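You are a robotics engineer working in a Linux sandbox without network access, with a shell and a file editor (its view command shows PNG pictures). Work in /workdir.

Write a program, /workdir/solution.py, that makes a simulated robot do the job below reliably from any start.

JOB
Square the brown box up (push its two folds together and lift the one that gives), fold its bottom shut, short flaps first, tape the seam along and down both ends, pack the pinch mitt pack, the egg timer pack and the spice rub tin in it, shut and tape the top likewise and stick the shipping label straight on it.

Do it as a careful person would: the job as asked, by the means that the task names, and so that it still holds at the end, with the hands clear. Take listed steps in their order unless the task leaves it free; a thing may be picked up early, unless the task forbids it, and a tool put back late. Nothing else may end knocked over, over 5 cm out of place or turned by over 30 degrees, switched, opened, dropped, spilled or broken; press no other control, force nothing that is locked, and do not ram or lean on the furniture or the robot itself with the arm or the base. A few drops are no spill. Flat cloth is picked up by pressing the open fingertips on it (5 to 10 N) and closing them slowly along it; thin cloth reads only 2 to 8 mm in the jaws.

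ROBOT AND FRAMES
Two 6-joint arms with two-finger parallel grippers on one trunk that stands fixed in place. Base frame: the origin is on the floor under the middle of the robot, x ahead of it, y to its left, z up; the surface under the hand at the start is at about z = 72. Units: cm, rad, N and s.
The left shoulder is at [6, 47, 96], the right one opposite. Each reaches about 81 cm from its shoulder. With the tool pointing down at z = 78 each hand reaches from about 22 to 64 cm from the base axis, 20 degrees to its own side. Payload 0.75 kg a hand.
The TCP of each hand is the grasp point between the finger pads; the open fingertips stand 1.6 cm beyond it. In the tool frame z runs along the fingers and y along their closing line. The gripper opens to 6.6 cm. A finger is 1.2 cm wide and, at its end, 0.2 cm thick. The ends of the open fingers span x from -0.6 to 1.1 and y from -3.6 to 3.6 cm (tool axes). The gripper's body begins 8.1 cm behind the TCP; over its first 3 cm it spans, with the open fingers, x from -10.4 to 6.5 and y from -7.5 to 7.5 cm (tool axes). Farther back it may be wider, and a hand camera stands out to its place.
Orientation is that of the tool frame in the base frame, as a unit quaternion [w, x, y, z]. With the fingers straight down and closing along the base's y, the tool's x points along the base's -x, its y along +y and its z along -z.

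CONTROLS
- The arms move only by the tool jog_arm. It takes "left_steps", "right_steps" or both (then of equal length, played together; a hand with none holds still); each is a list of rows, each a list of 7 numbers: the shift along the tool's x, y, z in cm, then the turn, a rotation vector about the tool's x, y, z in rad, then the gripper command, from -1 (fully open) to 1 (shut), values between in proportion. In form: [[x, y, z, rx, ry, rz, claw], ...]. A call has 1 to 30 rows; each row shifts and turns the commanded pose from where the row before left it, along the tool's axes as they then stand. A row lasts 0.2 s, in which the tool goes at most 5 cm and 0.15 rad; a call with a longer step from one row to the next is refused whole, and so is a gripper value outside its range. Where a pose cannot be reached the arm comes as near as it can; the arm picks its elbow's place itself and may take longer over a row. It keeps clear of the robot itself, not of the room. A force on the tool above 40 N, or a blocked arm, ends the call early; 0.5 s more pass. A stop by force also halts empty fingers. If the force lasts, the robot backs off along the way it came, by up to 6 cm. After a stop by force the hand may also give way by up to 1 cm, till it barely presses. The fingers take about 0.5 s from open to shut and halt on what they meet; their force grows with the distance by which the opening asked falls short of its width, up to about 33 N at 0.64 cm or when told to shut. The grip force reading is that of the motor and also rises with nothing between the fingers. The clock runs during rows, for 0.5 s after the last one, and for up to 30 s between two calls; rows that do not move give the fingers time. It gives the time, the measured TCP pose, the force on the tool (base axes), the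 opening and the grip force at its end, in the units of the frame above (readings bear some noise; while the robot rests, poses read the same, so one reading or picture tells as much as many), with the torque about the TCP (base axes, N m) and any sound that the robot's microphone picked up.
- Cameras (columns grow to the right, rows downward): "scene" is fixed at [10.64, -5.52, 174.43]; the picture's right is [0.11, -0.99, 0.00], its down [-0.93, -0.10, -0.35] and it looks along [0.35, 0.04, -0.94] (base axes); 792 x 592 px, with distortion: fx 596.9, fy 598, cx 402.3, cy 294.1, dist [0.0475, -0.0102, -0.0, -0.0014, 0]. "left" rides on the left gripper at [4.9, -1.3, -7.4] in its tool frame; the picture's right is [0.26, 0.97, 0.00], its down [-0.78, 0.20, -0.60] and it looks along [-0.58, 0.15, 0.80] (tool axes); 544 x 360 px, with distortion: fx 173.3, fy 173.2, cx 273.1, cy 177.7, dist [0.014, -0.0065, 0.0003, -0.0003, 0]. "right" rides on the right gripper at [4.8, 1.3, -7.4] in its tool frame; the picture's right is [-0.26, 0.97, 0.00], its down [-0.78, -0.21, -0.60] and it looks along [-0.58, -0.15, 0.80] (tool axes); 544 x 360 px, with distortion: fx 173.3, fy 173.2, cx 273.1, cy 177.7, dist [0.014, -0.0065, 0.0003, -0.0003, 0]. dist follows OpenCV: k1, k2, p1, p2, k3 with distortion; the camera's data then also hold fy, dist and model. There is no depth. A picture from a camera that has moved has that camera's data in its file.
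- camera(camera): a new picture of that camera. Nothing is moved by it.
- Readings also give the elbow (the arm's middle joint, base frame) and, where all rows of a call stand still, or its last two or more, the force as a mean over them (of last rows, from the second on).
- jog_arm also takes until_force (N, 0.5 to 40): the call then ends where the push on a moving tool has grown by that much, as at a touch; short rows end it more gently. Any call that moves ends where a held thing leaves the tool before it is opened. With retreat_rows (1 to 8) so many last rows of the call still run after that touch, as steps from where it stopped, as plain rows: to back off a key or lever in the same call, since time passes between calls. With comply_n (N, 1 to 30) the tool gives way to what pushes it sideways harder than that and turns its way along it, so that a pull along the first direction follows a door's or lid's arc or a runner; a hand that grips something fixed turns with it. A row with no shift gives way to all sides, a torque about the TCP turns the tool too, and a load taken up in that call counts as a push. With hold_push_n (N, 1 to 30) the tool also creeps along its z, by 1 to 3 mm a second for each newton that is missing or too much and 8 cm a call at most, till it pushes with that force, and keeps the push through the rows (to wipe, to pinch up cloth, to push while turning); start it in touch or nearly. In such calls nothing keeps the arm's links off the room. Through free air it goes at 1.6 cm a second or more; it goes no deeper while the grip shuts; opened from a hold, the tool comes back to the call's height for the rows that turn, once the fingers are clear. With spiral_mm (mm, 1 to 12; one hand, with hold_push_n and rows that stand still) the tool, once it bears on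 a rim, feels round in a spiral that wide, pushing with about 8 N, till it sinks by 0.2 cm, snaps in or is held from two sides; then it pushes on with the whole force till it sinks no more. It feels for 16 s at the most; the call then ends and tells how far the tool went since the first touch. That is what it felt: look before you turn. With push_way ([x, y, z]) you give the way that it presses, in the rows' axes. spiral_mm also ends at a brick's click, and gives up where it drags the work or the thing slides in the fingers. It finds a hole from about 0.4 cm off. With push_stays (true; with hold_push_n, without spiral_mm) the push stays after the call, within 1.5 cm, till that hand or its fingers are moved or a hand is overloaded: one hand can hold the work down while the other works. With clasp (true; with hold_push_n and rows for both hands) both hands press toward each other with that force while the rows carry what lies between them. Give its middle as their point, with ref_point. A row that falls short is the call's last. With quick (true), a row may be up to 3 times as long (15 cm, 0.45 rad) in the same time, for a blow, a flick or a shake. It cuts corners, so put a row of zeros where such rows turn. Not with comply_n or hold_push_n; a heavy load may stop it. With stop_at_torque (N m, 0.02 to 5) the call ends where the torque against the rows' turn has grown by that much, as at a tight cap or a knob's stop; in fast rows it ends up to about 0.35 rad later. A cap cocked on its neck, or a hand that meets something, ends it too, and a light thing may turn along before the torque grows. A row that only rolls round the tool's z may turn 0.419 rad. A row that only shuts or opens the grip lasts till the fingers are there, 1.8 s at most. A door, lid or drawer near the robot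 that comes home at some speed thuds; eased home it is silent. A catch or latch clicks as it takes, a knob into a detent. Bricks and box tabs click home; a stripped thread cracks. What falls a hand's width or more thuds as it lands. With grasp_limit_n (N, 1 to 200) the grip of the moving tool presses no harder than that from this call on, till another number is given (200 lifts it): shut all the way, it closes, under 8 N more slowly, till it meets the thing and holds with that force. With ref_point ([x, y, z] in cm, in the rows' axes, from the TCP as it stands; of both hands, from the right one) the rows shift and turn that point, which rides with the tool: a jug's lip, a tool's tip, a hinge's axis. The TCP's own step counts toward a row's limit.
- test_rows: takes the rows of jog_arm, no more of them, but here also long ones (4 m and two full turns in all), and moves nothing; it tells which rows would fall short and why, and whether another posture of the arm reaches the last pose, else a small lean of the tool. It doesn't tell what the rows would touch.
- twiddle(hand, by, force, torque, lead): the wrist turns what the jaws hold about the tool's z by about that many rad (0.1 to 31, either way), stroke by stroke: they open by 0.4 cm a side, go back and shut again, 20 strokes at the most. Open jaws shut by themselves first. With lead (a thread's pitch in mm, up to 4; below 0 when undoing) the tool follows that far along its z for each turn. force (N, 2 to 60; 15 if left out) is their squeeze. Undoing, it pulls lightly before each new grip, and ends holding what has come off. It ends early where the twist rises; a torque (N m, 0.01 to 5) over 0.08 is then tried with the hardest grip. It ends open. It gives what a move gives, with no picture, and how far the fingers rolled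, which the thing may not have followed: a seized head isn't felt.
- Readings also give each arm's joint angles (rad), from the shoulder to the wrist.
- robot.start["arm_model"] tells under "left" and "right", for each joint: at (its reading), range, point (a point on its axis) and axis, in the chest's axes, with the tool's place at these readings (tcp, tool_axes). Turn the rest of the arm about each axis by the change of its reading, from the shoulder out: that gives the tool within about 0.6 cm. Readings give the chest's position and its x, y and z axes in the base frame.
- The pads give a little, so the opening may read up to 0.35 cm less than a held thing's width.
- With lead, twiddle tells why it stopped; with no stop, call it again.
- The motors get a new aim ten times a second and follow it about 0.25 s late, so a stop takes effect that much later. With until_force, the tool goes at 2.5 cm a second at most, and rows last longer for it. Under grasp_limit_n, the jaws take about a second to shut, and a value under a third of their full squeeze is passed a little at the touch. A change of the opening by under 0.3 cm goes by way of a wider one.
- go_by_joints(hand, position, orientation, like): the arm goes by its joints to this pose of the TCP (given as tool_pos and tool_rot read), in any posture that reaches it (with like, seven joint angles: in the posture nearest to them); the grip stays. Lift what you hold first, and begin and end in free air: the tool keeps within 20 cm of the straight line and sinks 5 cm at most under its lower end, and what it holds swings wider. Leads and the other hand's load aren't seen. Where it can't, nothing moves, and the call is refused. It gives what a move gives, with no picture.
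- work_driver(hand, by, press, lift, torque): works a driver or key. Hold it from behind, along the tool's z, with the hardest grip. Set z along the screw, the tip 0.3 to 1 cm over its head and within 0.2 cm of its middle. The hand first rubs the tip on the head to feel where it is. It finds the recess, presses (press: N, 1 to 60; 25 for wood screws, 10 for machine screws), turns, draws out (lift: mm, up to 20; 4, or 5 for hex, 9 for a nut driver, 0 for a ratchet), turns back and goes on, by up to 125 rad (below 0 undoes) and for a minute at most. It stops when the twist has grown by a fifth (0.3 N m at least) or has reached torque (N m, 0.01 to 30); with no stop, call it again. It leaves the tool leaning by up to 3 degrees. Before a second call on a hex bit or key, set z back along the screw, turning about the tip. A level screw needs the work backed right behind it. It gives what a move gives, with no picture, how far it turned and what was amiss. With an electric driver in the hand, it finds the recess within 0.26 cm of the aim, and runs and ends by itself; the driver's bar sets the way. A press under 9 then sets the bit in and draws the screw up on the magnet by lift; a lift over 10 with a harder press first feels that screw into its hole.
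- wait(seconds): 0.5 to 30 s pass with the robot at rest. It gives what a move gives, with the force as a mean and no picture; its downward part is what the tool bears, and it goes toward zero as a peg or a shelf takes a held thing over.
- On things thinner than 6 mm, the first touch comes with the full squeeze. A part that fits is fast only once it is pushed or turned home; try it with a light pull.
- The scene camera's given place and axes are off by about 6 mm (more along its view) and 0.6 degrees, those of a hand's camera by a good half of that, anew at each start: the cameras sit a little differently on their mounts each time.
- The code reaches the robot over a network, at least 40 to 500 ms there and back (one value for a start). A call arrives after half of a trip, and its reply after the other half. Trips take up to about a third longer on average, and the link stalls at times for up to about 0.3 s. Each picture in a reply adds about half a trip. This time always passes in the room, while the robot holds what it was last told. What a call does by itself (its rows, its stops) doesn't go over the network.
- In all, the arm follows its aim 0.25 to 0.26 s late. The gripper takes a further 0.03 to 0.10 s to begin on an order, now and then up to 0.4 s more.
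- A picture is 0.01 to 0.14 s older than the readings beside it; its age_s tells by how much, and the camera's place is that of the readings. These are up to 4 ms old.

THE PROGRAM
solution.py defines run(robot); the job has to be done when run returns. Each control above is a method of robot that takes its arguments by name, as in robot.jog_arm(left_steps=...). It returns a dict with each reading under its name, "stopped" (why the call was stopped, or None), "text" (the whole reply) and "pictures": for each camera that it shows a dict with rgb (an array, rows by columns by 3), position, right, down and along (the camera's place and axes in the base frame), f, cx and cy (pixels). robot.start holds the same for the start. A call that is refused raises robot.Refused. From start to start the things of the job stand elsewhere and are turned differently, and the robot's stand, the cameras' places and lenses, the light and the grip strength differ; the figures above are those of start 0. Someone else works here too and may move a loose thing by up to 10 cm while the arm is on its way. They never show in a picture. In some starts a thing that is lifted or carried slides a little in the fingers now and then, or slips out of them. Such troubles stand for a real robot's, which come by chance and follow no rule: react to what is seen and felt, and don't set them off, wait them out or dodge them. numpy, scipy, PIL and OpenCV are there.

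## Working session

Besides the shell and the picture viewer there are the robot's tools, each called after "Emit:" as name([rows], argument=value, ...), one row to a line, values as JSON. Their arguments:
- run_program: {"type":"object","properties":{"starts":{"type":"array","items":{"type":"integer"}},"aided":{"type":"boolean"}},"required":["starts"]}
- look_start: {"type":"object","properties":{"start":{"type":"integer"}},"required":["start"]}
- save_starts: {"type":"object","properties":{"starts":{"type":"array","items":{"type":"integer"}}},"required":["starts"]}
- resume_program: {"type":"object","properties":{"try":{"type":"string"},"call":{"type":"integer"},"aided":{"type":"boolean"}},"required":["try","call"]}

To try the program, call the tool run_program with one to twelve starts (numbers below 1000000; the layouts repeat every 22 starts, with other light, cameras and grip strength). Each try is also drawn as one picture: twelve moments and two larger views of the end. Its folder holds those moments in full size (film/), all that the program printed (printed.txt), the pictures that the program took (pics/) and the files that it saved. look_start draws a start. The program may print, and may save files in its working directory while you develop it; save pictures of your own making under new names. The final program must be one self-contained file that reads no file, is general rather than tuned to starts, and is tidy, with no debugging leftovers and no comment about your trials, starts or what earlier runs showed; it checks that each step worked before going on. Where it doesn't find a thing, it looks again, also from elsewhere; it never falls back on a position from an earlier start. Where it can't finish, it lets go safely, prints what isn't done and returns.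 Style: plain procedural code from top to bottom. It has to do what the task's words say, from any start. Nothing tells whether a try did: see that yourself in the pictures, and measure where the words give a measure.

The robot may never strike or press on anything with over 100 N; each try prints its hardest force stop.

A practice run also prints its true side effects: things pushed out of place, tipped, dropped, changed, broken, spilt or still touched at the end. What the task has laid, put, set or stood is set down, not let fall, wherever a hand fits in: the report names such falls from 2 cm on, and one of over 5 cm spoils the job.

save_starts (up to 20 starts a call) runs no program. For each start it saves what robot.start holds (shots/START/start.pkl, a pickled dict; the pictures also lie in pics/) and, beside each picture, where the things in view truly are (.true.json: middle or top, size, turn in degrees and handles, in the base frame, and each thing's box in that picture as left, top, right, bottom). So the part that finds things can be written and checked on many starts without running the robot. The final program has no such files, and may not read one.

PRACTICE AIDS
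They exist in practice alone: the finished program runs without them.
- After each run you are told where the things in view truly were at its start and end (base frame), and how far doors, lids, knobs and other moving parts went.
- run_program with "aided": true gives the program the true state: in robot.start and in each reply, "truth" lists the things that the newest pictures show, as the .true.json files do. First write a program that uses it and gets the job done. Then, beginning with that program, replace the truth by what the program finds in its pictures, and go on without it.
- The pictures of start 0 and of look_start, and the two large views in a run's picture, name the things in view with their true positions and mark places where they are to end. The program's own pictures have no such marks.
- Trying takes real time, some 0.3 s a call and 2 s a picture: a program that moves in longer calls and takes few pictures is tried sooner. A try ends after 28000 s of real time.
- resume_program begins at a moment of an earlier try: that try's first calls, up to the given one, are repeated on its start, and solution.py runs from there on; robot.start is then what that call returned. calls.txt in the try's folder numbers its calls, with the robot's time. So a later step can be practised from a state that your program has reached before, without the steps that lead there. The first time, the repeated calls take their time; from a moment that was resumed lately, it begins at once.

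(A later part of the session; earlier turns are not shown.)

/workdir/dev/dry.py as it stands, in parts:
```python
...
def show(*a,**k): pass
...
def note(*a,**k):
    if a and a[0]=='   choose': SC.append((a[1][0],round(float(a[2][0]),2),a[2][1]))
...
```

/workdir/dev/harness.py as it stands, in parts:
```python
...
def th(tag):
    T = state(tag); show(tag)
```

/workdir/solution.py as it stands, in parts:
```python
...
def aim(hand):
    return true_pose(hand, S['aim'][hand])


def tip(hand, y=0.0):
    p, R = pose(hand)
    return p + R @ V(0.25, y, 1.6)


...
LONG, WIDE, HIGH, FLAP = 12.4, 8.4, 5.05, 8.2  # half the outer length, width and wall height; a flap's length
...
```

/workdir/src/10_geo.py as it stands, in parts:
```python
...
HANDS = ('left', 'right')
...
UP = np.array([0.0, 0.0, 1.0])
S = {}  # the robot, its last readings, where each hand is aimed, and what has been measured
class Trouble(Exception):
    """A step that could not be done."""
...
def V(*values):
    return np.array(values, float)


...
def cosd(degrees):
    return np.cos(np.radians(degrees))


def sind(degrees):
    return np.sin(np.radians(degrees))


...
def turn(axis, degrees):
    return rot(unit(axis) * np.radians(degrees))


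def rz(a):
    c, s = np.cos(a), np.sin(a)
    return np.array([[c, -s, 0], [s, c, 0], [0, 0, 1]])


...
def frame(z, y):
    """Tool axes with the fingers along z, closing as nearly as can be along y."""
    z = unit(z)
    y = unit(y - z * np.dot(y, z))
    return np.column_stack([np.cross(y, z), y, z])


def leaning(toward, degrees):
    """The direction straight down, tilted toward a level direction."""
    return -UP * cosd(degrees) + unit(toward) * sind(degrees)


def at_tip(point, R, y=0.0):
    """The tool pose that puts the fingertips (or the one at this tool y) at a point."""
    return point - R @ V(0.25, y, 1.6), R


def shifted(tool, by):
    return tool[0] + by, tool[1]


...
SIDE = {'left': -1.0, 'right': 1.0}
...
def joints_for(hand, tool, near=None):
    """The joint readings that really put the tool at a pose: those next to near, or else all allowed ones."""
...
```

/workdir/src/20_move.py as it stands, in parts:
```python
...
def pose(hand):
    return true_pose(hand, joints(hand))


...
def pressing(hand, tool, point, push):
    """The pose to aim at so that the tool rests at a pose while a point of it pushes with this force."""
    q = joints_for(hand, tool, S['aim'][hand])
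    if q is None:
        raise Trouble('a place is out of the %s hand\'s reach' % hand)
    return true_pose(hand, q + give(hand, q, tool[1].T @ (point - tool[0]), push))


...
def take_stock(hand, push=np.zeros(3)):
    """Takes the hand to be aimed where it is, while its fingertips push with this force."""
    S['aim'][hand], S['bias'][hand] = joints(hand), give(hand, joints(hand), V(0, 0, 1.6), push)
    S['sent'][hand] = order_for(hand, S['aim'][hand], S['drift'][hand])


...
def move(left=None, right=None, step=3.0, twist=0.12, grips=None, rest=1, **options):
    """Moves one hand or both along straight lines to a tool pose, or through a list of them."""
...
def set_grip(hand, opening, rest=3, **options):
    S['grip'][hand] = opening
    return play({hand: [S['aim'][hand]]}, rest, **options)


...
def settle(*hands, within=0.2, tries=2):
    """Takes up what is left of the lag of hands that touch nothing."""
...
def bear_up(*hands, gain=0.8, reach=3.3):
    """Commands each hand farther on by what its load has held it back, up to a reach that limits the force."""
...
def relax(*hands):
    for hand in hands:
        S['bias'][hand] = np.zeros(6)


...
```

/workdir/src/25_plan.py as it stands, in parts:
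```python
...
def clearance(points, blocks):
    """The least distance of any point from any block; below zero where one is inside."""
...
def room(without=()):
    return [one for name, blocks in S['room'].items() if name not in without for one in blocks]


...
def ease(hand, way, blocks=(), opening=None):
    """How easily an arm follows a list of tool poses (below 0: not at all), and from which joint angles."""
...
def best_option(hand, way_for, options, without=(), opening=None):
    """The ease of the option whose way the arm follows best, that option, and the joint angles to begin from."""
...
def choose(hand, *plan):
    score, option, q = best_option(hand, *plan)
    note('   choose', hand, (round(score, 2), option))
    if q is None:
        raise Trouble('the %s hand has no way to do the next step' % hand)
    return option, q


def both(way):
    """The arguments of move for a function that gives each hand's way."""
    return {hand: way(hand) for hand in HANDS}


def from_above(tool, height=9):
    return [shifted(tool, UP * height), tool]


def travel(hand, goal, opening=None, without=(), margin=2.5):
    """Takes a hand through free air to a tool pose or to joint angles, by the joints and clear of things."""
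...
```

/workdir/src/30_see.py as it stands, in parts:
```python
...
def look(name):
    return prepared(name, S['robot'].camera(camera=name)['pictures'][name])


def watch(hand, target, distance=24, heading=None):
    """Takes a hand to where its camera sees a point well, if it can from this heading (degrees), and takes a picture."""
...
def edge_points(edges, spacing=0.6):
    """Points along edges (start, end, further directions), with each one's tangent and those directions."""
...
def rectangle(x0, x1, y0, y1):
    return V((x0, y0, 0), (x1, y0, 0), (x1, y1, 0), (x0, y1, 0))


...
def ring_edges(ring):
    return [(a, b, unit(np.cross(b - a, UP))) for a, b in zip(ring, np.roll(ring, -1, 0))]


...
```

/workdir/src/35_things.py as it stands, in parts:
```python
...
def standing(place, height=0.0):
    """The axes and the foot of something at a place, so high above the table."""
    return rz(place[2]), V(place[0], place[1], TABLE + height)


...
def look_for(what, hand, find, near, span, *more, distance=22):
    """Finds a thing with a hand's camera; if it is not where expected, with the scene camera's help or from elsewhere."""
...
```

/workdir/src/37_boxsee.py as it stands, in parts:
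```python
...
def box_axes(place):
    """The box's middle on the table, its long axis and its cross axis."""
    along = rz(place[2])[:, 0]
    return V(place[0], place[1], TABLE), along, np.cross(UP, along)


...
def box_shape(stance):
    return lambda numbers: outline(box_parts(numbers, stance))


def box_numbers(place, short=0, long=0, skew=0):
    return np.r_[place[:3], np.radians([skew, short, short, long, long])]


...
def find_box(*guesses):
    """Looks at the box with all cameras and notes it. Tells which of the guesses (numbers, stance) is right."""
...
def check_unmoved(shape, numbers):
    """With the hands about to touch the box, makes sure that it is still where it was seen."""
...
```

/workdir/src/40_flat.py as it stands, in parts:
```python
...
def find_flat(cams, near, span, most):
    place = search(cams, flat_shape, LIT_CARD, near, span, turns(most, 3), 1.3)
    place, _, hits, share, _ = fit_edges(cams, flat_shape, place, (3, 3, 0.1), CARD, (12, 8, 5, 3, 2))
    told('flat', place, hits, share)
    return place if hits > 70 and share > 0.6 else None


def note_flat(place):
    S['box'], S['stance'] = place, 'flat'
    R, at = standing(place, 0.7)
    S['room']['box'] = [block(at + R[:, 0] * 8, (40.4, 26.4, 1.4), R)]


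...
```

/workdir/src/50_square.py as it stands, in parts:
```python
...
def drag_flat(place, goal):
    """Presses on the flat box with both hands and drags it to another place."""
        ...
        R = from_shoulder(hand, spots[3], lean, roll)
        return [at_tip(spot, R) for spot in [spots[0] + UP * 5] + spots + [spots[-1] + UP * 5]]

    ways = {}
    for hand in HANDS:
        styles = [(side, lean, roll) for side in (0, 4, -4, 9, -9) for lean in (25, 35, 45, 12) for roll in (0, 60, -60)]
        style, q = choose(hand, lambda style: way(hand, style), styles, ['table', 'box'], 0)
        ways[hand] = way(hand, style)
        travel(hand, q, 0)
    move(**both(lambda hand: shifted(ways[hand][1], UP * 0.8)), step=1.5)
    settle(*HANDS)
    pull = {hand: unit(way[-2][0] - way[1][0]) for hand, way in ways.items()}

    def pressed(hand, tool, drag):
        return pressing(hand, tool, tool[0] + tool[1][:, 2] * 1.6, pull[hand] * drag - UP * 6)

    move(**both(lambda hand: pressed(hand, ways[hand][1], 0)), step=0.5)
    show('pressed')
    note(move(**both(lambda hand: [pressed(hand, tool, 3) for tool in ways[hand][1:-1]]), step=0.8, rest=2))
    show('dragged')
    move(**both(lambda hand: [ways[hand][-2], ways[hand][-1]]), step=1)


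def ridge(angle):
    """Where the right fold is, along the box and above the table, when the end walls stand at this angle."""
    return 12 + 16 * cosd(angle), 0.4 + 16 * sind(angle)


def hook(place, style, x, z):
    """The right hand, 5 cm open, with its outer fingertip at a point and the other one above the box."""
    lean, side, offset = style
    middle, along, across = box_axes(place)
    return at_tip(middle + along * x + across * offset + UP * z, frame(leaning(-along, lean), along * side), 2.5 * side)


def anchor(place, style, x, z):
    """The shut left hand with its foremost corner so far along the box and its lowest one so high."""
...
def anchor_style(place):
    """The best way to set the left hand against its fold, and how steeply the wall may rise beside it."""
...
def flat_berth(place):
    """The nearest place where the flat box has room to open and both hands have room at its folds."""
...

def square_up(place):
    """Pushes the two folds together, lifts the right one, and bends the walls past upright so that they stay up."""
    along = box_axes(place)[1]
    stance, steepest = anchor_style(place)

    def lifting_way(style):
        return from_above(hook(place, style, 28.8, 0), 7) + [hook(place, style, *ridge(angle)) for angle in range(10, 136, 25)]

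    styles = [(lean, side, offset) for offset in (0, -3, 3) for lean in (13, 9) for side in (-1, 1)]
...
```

```bash
cd /workdir && python3 - <<'E'
s=open('src/50_square.py').read()
s=s.replace('''    show('pressed')
    note(move(**both(lambda hand: [pressed(hand, tool, 3) for tool in ways[hand][1:-1]]), step=0.8, rest=2))
    show('dragged')
''','''    move(**both(lambda hand: [pressed(hand, tool, 3) for tool in ways[hand][1:-1]]), step=0.8, rest=2)
    show('dragged')
''')
s=s.replace('''        travel(hand, q, 0)
    move(**both(lambda hand: shifted(ways''','''        travel(hand, q, 0)
    check_unmoved(flat_shape, place)
    move(**both(lambda hand: shifted(ways''')
a=s.index('def square_up')
s=s[:a]+'''def square_up(place, angle, push):
    """Pushes the two folds together, lifts the right one, and bends the walls past upright so that they stay up.

    The end walls stand at an angle to begin with; push is the force that opens a flat box.
    """
    along = box_axes(place)[1]
    stance, steepest = anchor_style(place)

    def lifting_way(style):
        return from_above(hook(place, style, 28.8, 0), 7) + [hook(place, style, *ridge(a)) for a in range(10, 136, 25)]

    styles = [(lean, side, offset) for offset in (0, -3, 3) for lean in (13, 9) for side in (-1, 1)]
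    style, q = choose('right', lifting_way, styles, ['table', 'box'], 5)
    edge, height = ridge(angle) if angle else (28, 0)

    def folds(out, left, right):
        return dict(left=anchor(place, stance, -12 - out, left), right=hook(place, style, edge + out, height + right))

    travel('right', joints_for('right', folds(0.9, 0, 7)['right'], q), 5)
    travel('left', ease('left', from_above(folds(0.9, 0, 0)['left'], 6), room(['table', 'box']), 0)[1], 0)
    if not angle:
        check_unmoved(flat_shape, place)
    move(**folds(0.9, 1.5, 1.8), step=1.5)
    settle(*HANDS)
    move(**folds(0.9, -0.5, -0.5), step=0.4, rest=2)
    floor = [pose(hand)[0][2] - tool[0][2] for hand, tool in folds(0.9, 0, 0).items()]
    note('   floor', V(*floor))
    if max(floor) > 0.9 and not angle:
        raise Trouble('a hand has come down on the box')
    low = 0 if angle else floor[1]
    move(**folds(0.9, floor[0] + 0.12, low + 0.9 * (not angle)), step=0.4, rest=2)
    settle(*HANDS, within=0.1)
    move(**folds(-0.2, floor[0] + 0.12, low + 0.9 * (not angle)), step=0.3)
    if not angle:
        move(right=[hook(place, style, 26, low + 0.9), hook(place, style, 25.2, 5)], step=0.4)
        inward = (aim('right')[1].T @ -along).tolist()
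        move(right=aim('right'), rest=10, hold_push_n=push, push_way=inward)
        move(right=shifted(aim('right'), UP * 9), step=0.35, rest=2, hold_push_n=push, push_way=inward)
        th('rise')
        move(right=aim('right'), rest=15, hold_push_n=7, push_way=inward)
        take_stock('right', -along * 8)
        span = np.linalg.norm(tip('right', 2.5 * style[1]) - tip('left'))
        note('   span', span)
        if not 30 < span < 38:
            relax('right')
            move(right=[hook(place, style, 12 + 15 * cosd(a), 16 * sind(a)) for a in (35, 20, 8)], step=0.6)
            raise Trouble('the box did not open')
    shift = (pose('left')[0] - folds(0, 0, 0)['left'][0]) @ along

    def bend(angles, newtons):
        for x, z in map(ridge, angles):
            tool = hook(place, style, x + shift, z + low)
            move(right=pressing('right', tool, tool[0], -UP * newtons), step=0.5)
            bear_up('right', gain=0.6, reach=2.6)

    upright = steepest - 5
    bend(np.linspace(angle or 68, upright, 8 if angle else 4), 3)
    bend([upright], 10)
    th('upright')
    move(left=[shifted(aim('left'), along * x + UP * z) for x, z in ((-1, 1), (-3, 9), (-14, 16))], step=2)
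    bend(np.arange(upright + 5, 108, 5), 10)
    bend((112, 118, 124, 129), 6)
    th('over')
    S['robot'].wait(seconds=10)
    relax('right')
    move(right=[hook(place, style, ridge(a)[0] + shift, ridge(a)[1] + up) for a, up in ((120, 0.3), (105, 0.8), (90, 2), (84, 7))], step=1)
    take_stock('right')


def open_box():
    """Squares the box up, from flat or from where an earlier go has left it."""
    place = S['box'][:3]
    if S['stance'] == 'on its side':
        find_box(*[(box_numbers(place, skew=skew), 'on its side') for skew in (0, 20, 40, 55, 70, 85)])
        place = S['box'][:3]
    angle = 90 - np.degrees(S['box'][3]) if S['stance'] == 'on its side' else 0
    if angle < 14:
        angle = 0
        for drags_left in (3, 2, 1, 0):
            middle = standing(place)[1] + 8 * rz(place[2])[:, 0]
            seen = find_flat([watch(hand, middle, 25, -105 * SIDE[hand]) for hand in HANDS] + [look('scene')], place, 12, 24)
            place = look_for('flat box', 'right', find_flat, place, 14, 45, distance=30) if seen is None else seen
            note_flat(place)
            goal = flat_berth(place)
            if goal is place or not drags_left:
                break
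            drag_flat(place, goal)
            note_flat(goal)
            place = goal
    if angle < 82:
        S['stance'] = 'on its side'
        square_up(place, angle, 13 + 3 * S['goes'])
        find_box(*[(box_numbers(place, skew=skew), 'on its side') for skew in (0, 20, 40, 55, 70, 85)])
    if abs(S['box'][3]) > np.radians(12):
        raise Trouble('the box does not stay square')
'''
open('src/50_square.py','w').write(s)
E
cat > src/55_box.py <<'E'


# ---------------------------------------------------------------- turning the box and creasing its flaps

RIMS = {'upside down': 18.3, 'upright': 10.5}  # how high the hinges of the upper flaps are
CROSSWISE = V(0, 0, -np.pi / 2)


def footprint(place, near=LONG, far=LONG, half=WIDE):
    """Points round the foot of the box, and a little way up its walls."""
    R, at = standing(place)
    ring = edge_points(ring_edges(rectangle(-near, far, -half, half)), 2)[0]
    ring = np.vstack([ring, rectangle(-near, far, -half, half)]) @ R.T + at
    return np.vstack([ring + UP * z for z in (0.4, 6)])


def best_place(wanted, xs, ys, headings, ease_at, margin=2.0):
    """The place nearest to a wanted one where the box stands free and the arms work with ease, or else the best."""
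    places = [V(x, y, np.radians(heading)) for x in xs for y in ys for heading in headings]
    around, best = room(['table', 'box']), (0, None)
    for place in sorted(places, key=lambda place: np.linalg.norm((place - wanted) * V(1, 1, 25))):
        free = clearance(footprint(place), around) / margin
        if free > best[0] + 0.03:
            best = max(best, (min(free, ease_at(place)), place), key=lambda entry: entry[0])
        if best[0] > 0.8:
            break
    if best[1] is None:
        raise Trouble('there is no room for the box')
    note('   place', round(best[0], 2), best[1][:2], np.degrees(best[1][2]).round())
    return best[1]


def wall_grasp(hand, style, point, heading, swing, out):
    """An open hand with one fingertip so far out from a point and the other, which keeps the wall square, a little more."""
    lean, offset, side = style
    along = rz(heading)[:, 0]
    outward = along * SIDE[hand]
    radial = UP * cosd(swing + offset) + np.cross(UP, along) * sind(swing + offset)
    spread = np.cross(radial, along)
    R = turn(np.cross(spread, outward), 3) @ frame(-outward * cosd(lean) - radial * sind(lean), side * SIDE[hand] * spread)
    return at_tip(point + outward * out, R, -3.4 * side * SIDE[hand])


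def quarter_turn(place, goal, half, start, end, near, low=0.0):
    """Clasps the box from both sides, lets it swing near side up as it rises, and sets it down at goal.

    The clasped walls are half from its middle. start and end tell how far it reaches below the middle before
    and after; the fingertips are that much nearer and lower than the middle, so that it hangs straight under them.
    """
    def stop(angle, lift, out):
        at = place + (goal - place) * angle / 90
        middle, _, across = box_axes(at)
        height = (start - low) * cosd(angle) + (end + near) * sind(angle)
        point = middle - across * np.interp(angle, (0, 90), (near, low)) + UP * (height + lift)
        return point, at[2], angle - 45, half + 0.4 + out

    top = np.hypot(start - low, end + near) - end - near + 1.5
    stops = [stop(0, 0, 2), stop(0, 0, -1.3)] + [stop(angle, 1.5, -1.3) for angle in range(10, 61, 10)]
    stops += [stop(75, top + 0.3, -1.3), stop(90, top, -1.3), stop(90, -0.2, -1.3), stop(90, -0.2, 2.5)]
    styles = [(lean, offset, side) for lean in (40, 48, 32, 24) for offset in (0, -12, 12) for side in (1, -1)]
    ways = {}
    for hand in HANDS:
        def way(style):
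            return [wall_grasp(hand, style, *stop) for stop in stops]
        style, q = choose(hand, way, styles, ['box'], 6.6)
        travel(hand, q, 6.6)
        ways[hand] = way(style)
    check_unmoved(box_shape(S['stance']), S['box'])
    settle(*HANDS)
    for i, j, step in ((1, 2, 0.6), (2, 5, 1), (5, 8, 1), (8, 10, 1), (10, 11, 0.6), (11, 12, 0.6)):
        move(**both(lambda hand: ways[hand][i:j]), step=step, twist=0.1)
    th('turned')


def turn_box(goal, stance, sideways_on, *measures):
    """Turns the box a quarter over into a stance, unless an earlier go has done so."""
    guesses = (box_numbers(goal), stance), (S['box'], S['stance'])
    if S['goes'] and find_box(*guesses[::-1]):
        return
    quarter_turn(S['box'][:3] + sideways_on, goal + sideways_on, *measures)
    if find_box(*guesses):
        raise Trouble('the box did not turn over')


def stand_upside_down():
    turn_box(short_flap_place(RIMS['upside down']), 'upside down', 0, LONG, WIDE, HIGH + FLAP, 3.3)


def stand_on_end():
    turn_box(V(40, max(S['box'][1], -16.5), 0), 'on its end', CROSSWISE, WIDE, HIGH + FLAP + 0.1, LONG, 8, 1.35)


def stand_upright():
    turn_box(V(37, max(S['box'][1], -17), 0), 'upright', CROSSWISE, WIDE, LONG, HIGH + 0.4, 3.5)


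def slide_box(goal):
    """Pinches a long flap with the right hand and slides the box to a place, keeping it off what stands around."""
    start, rim, around = S['box'][:3], RIMS[S['stance']], room(['table', 'box'])

    def route(aside):
        stops = [start, start + aside, goal + aside, goal]
        return [a + (b - a) * k / 8 for a, b in zip(stops, stops[1:]) for k in range(1, 9) if (b - a).any()]

    def free(aside):
        return min(2, *[clearance(footprint(at), around) for at in route(aside)[2:-2]]) - 0.05 * np.linalg.norm(aside)

    places = route(max((V(x, y, 0) for x in (0, 2) for y in (0, -1.5, -3, -4.5, -6, 2)), key=free))

    def pinch(at, side, height=0.0):
        middle, _, across = box_axes(at)
        return middle - across * 8.2 + UP * (rim + FLAP - 1.6 + height), frame(-UP, side * across)

    def way(side):
        return [pinch(start, side, 5), pinch(start, side)] + [pinch(at, side) for at in places] + [pinch(goal, side, 5)]

    side, q = choose('right', way, (1, -1), ['box'], 5.0)
    travel('right', q, 5.0)
    check_unmoved(box_shape(S['stance']), S['box'])
    settle('right')
    move(right=way(side)[1], step=1.2)
    set_grip('right', 0)
    move(right=way(side)[2:-1], step=1.0, twist=0.08)
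    show('slid', ['right'])
    set_grip('right', 4.0)
    move(right=way(side)[-1], step=1.5)


def bring_box(goal, within=1.2, degrees=3):
    """Slides the box, as often as it takes, to a place."""
    for _ in range(3):
        off = S['box'][:3] - goal
        if np.hypot(*off[:2]) < within and abs(off[2]) < np.radians(degrees):
            return
        slide_box(goal)
        find_box((np.r_[goal, S['box'][3:]], S['stance']), (S['box'], S['stance']))


def flap_push(place, rim, short, hand, side, angle, off=0.0):
    """The tool pose with the fingertips on a flap that is folded by this angle, or so far off it."""
    middle, along, across = box_axes(place)
    outward = (along if short else -across) * SIDE[hand]
    flap, face = UP * cosd(angle) - outward * sind(angle), outward * cosd(angle) + UP * sind(angle)
    radius = 4.2 if short else np.interp(angle, (0, 12, 45, 90), (7.2, 6.5, 5.5, 5.8))
    R = frame(leaning(-outward, np.interp(angle, (0, 150), (50, 15)) if short else 45), np.cross(outward, UP) * side)
    hinge = middle + (outward * 12 + UP * (rim - 0.6) if short else outward * 8 + UP * (rim - 0.2))
    return at_tip(hinge + flap * radius + face * (0.75 + off), R)


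FOLDS = {True: (0, 15, 30, 45, 60, 90, 120, 155), False: (0, 6, 12, 18, 24, 30, 37, 45, 55, 65, 77, 91)}


def fold_plan(place, rim, short, hand):
    """The arguments of choose for one hand's part in folding the short or the long flaps."""
    def way(side):
        pushes = [flap_push(place, rim, short, hand, side, *stop) for stop in [(0, 3), (0, 2)] + [(a,) for a in FOLDS[short]]]
        return [shifted(pushes[0], UP * 4)] + pushes[1:]

    return hand, way, (1, -1), ['box'], 2.0 if short else 3.0


def fold_ease(place, rim, short):
    return min(best_option(*fold_plan(place, rim, short, hand))[0] for hand in HANDS)


def short_flap_place(rim):
    wanted = V(38, np.clip(S['box'][1], -15, -10), np.radians(-88))
    return best_place(wanted, (35, 36.5, 38), range(-21, -7), (-88, -82, -76, -70), lambda place: fold_ease(place, rim, True))


def fold(short):
    """Folds the short or the long pair of flaps, one with each hand, and holds them till the creases have set.

    The short flaps are bent well past shut, so that they stay down; the long ones come back to half shut.
    On these the fingertips slide toward the hinges as they push, which presses the box on the table.
    """
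    place, rim, angles, sides = S['box'][:3], RIMS[S['stance']], FOLDS[short], {}

    def pushing(hand, *stop):
        return flap_push(place, rim, short, hand, sides[hand], *stop)

    for hand in HANDS:
        plan = fold_plan(place, rim, short, hand)
        sides[hand], q = choose(*plan)
        travel(hand, q, plan[-1])
    check_unmoved(box_shape(S['stance']), S['box'])
    move(**both(lambda hand: pushing(hand, 0, 2)), step=1.5)
    settle(*HANDS)
    for last, angle in zip(angles[:1] + angles, angles):
        move(**both(lambda hand: [pushing(hand, a) for a in np.linspace(last, angle, 4)[1:]]), step=0.6)
        bear_up(*HANDS, reach=0 if short else np.interp(angle, (37, 55, 75), (3.3, 1.0, 0)))
    th('folded')
    relax(*HANDS)
    S['robot'].wait(seconds=30)
    back = (135, 115, 95, 75) if short else (75, 55, 40)
    move(**both(lambda hand: [pushing(hand, a) for a in back] + [pushing(hand, back[-1], 11 if short else 5)]), step=1.5)


def fold_short_flaps():
    rim = RIMS[S['stance']]
    if S['goes']:
        find_box((S['box'], S['stance']))
    if fold_ease(S['box'], rim, True) < 0.25 or abs(S['box'][0] - 37) > 4.5:
        bring_box(short_flap_place(rim), 1.5, 5)
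    fold(True)
    if find_box(*[(np.r_[S['box'][:4], np.radians([*short, 0, 0])], S['stance']) for short in ((90, 90), (0, 90), (90, 0))]):
        raise Trouble('a short flap still stands')


def fold_long_flaps():
    if S['goes']:
        find_box((S['box'], S['stance']))
    if S['box'][6:].max() < np.radians(15):
        bring_box(taping_place(RIMS[S['stance']]))
    fold(False)
    find_box(*[(np.r_[S['box'][:4], np.radians([90, 90, *long])], S['stance']) for long in ((50, 50), (10, 50), (50, 10), (10, 10))])
    if S['box'][6:].min() < np.radians(35):
        raise Trouble('a long flap does not stay half shut')
E
```

```text
(no output)
```

```bash
cd /workdir && ls && ls src dev && wc -l src/*
```

```text
__pycache__
dev
pics
runs
shots
solution.py
src
start0
view
dev:
L
LS
base0.py
base1.py
cal.pkl
dry.py
e1.py
e10.py
e11.py
e12.py
e13.py
e14.py
e15.py
e16.py
e17.py
e18.py
e19.py
e2.py
e20.py
e21.py
e22.py
e23.py
e24.py
e25.py
e26.py
e27.py
e28.py
e29.py
e3.py
e30.py
e31.py
e32.py
e33.py
e34.py
e35.py
e36.py
e37.py
e38.py
e39.py
e4.py
e40.py
e41.py
e42.py
e43.py
e5.py
e6.py
e7.py
e8.py
e9.py
gunlib.py
harness.py
kin.py
lay.py
layouts.pkl
load.py
mk.sh
mont.py
plot.py
t10.py
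t11.py
t12.py
t13.py
t14.py
t15.py
t16.py
t17.py
t18.py
t19.py
t2.py
t20.py
t21.py
t22.py
t23.py
t24.py
t25.py
t26.py
t27.py
t28.py
t29.py
t3.py
t30.py
t31.py
t32.py
t33.py
t34.py
t35.py
t36.py
t37.py
t38.py
t39.py
t4.py
t40.py
t41.py
t42.py
t5.py
t6.py
t7.py
t8.py
t9.py
t_kin.py
tab.py
tapehead.py
vis0.py
x.py

src:
10_geo.py
20_move.py
25_plan.py
30_see.py
35_things.py
37_boxsee.py
40_flat.py
45_survey.py
50_square.py
55_box.py
60_gun.py
65_pack.py
  154 src/10_geo.py
  238 src/20_move.py
  155 src/25_plan.py
  302 src/30_see.py
  143 src/35_things.py
   81 src/37_boxsee.py
   83 src/40_flat.py
   56 src/45_survey.py
  219 src/50_square.py
  218 src/55_box.py
  163 src/60_gun.py
  100 src/65_pack.py
 1912 total
```

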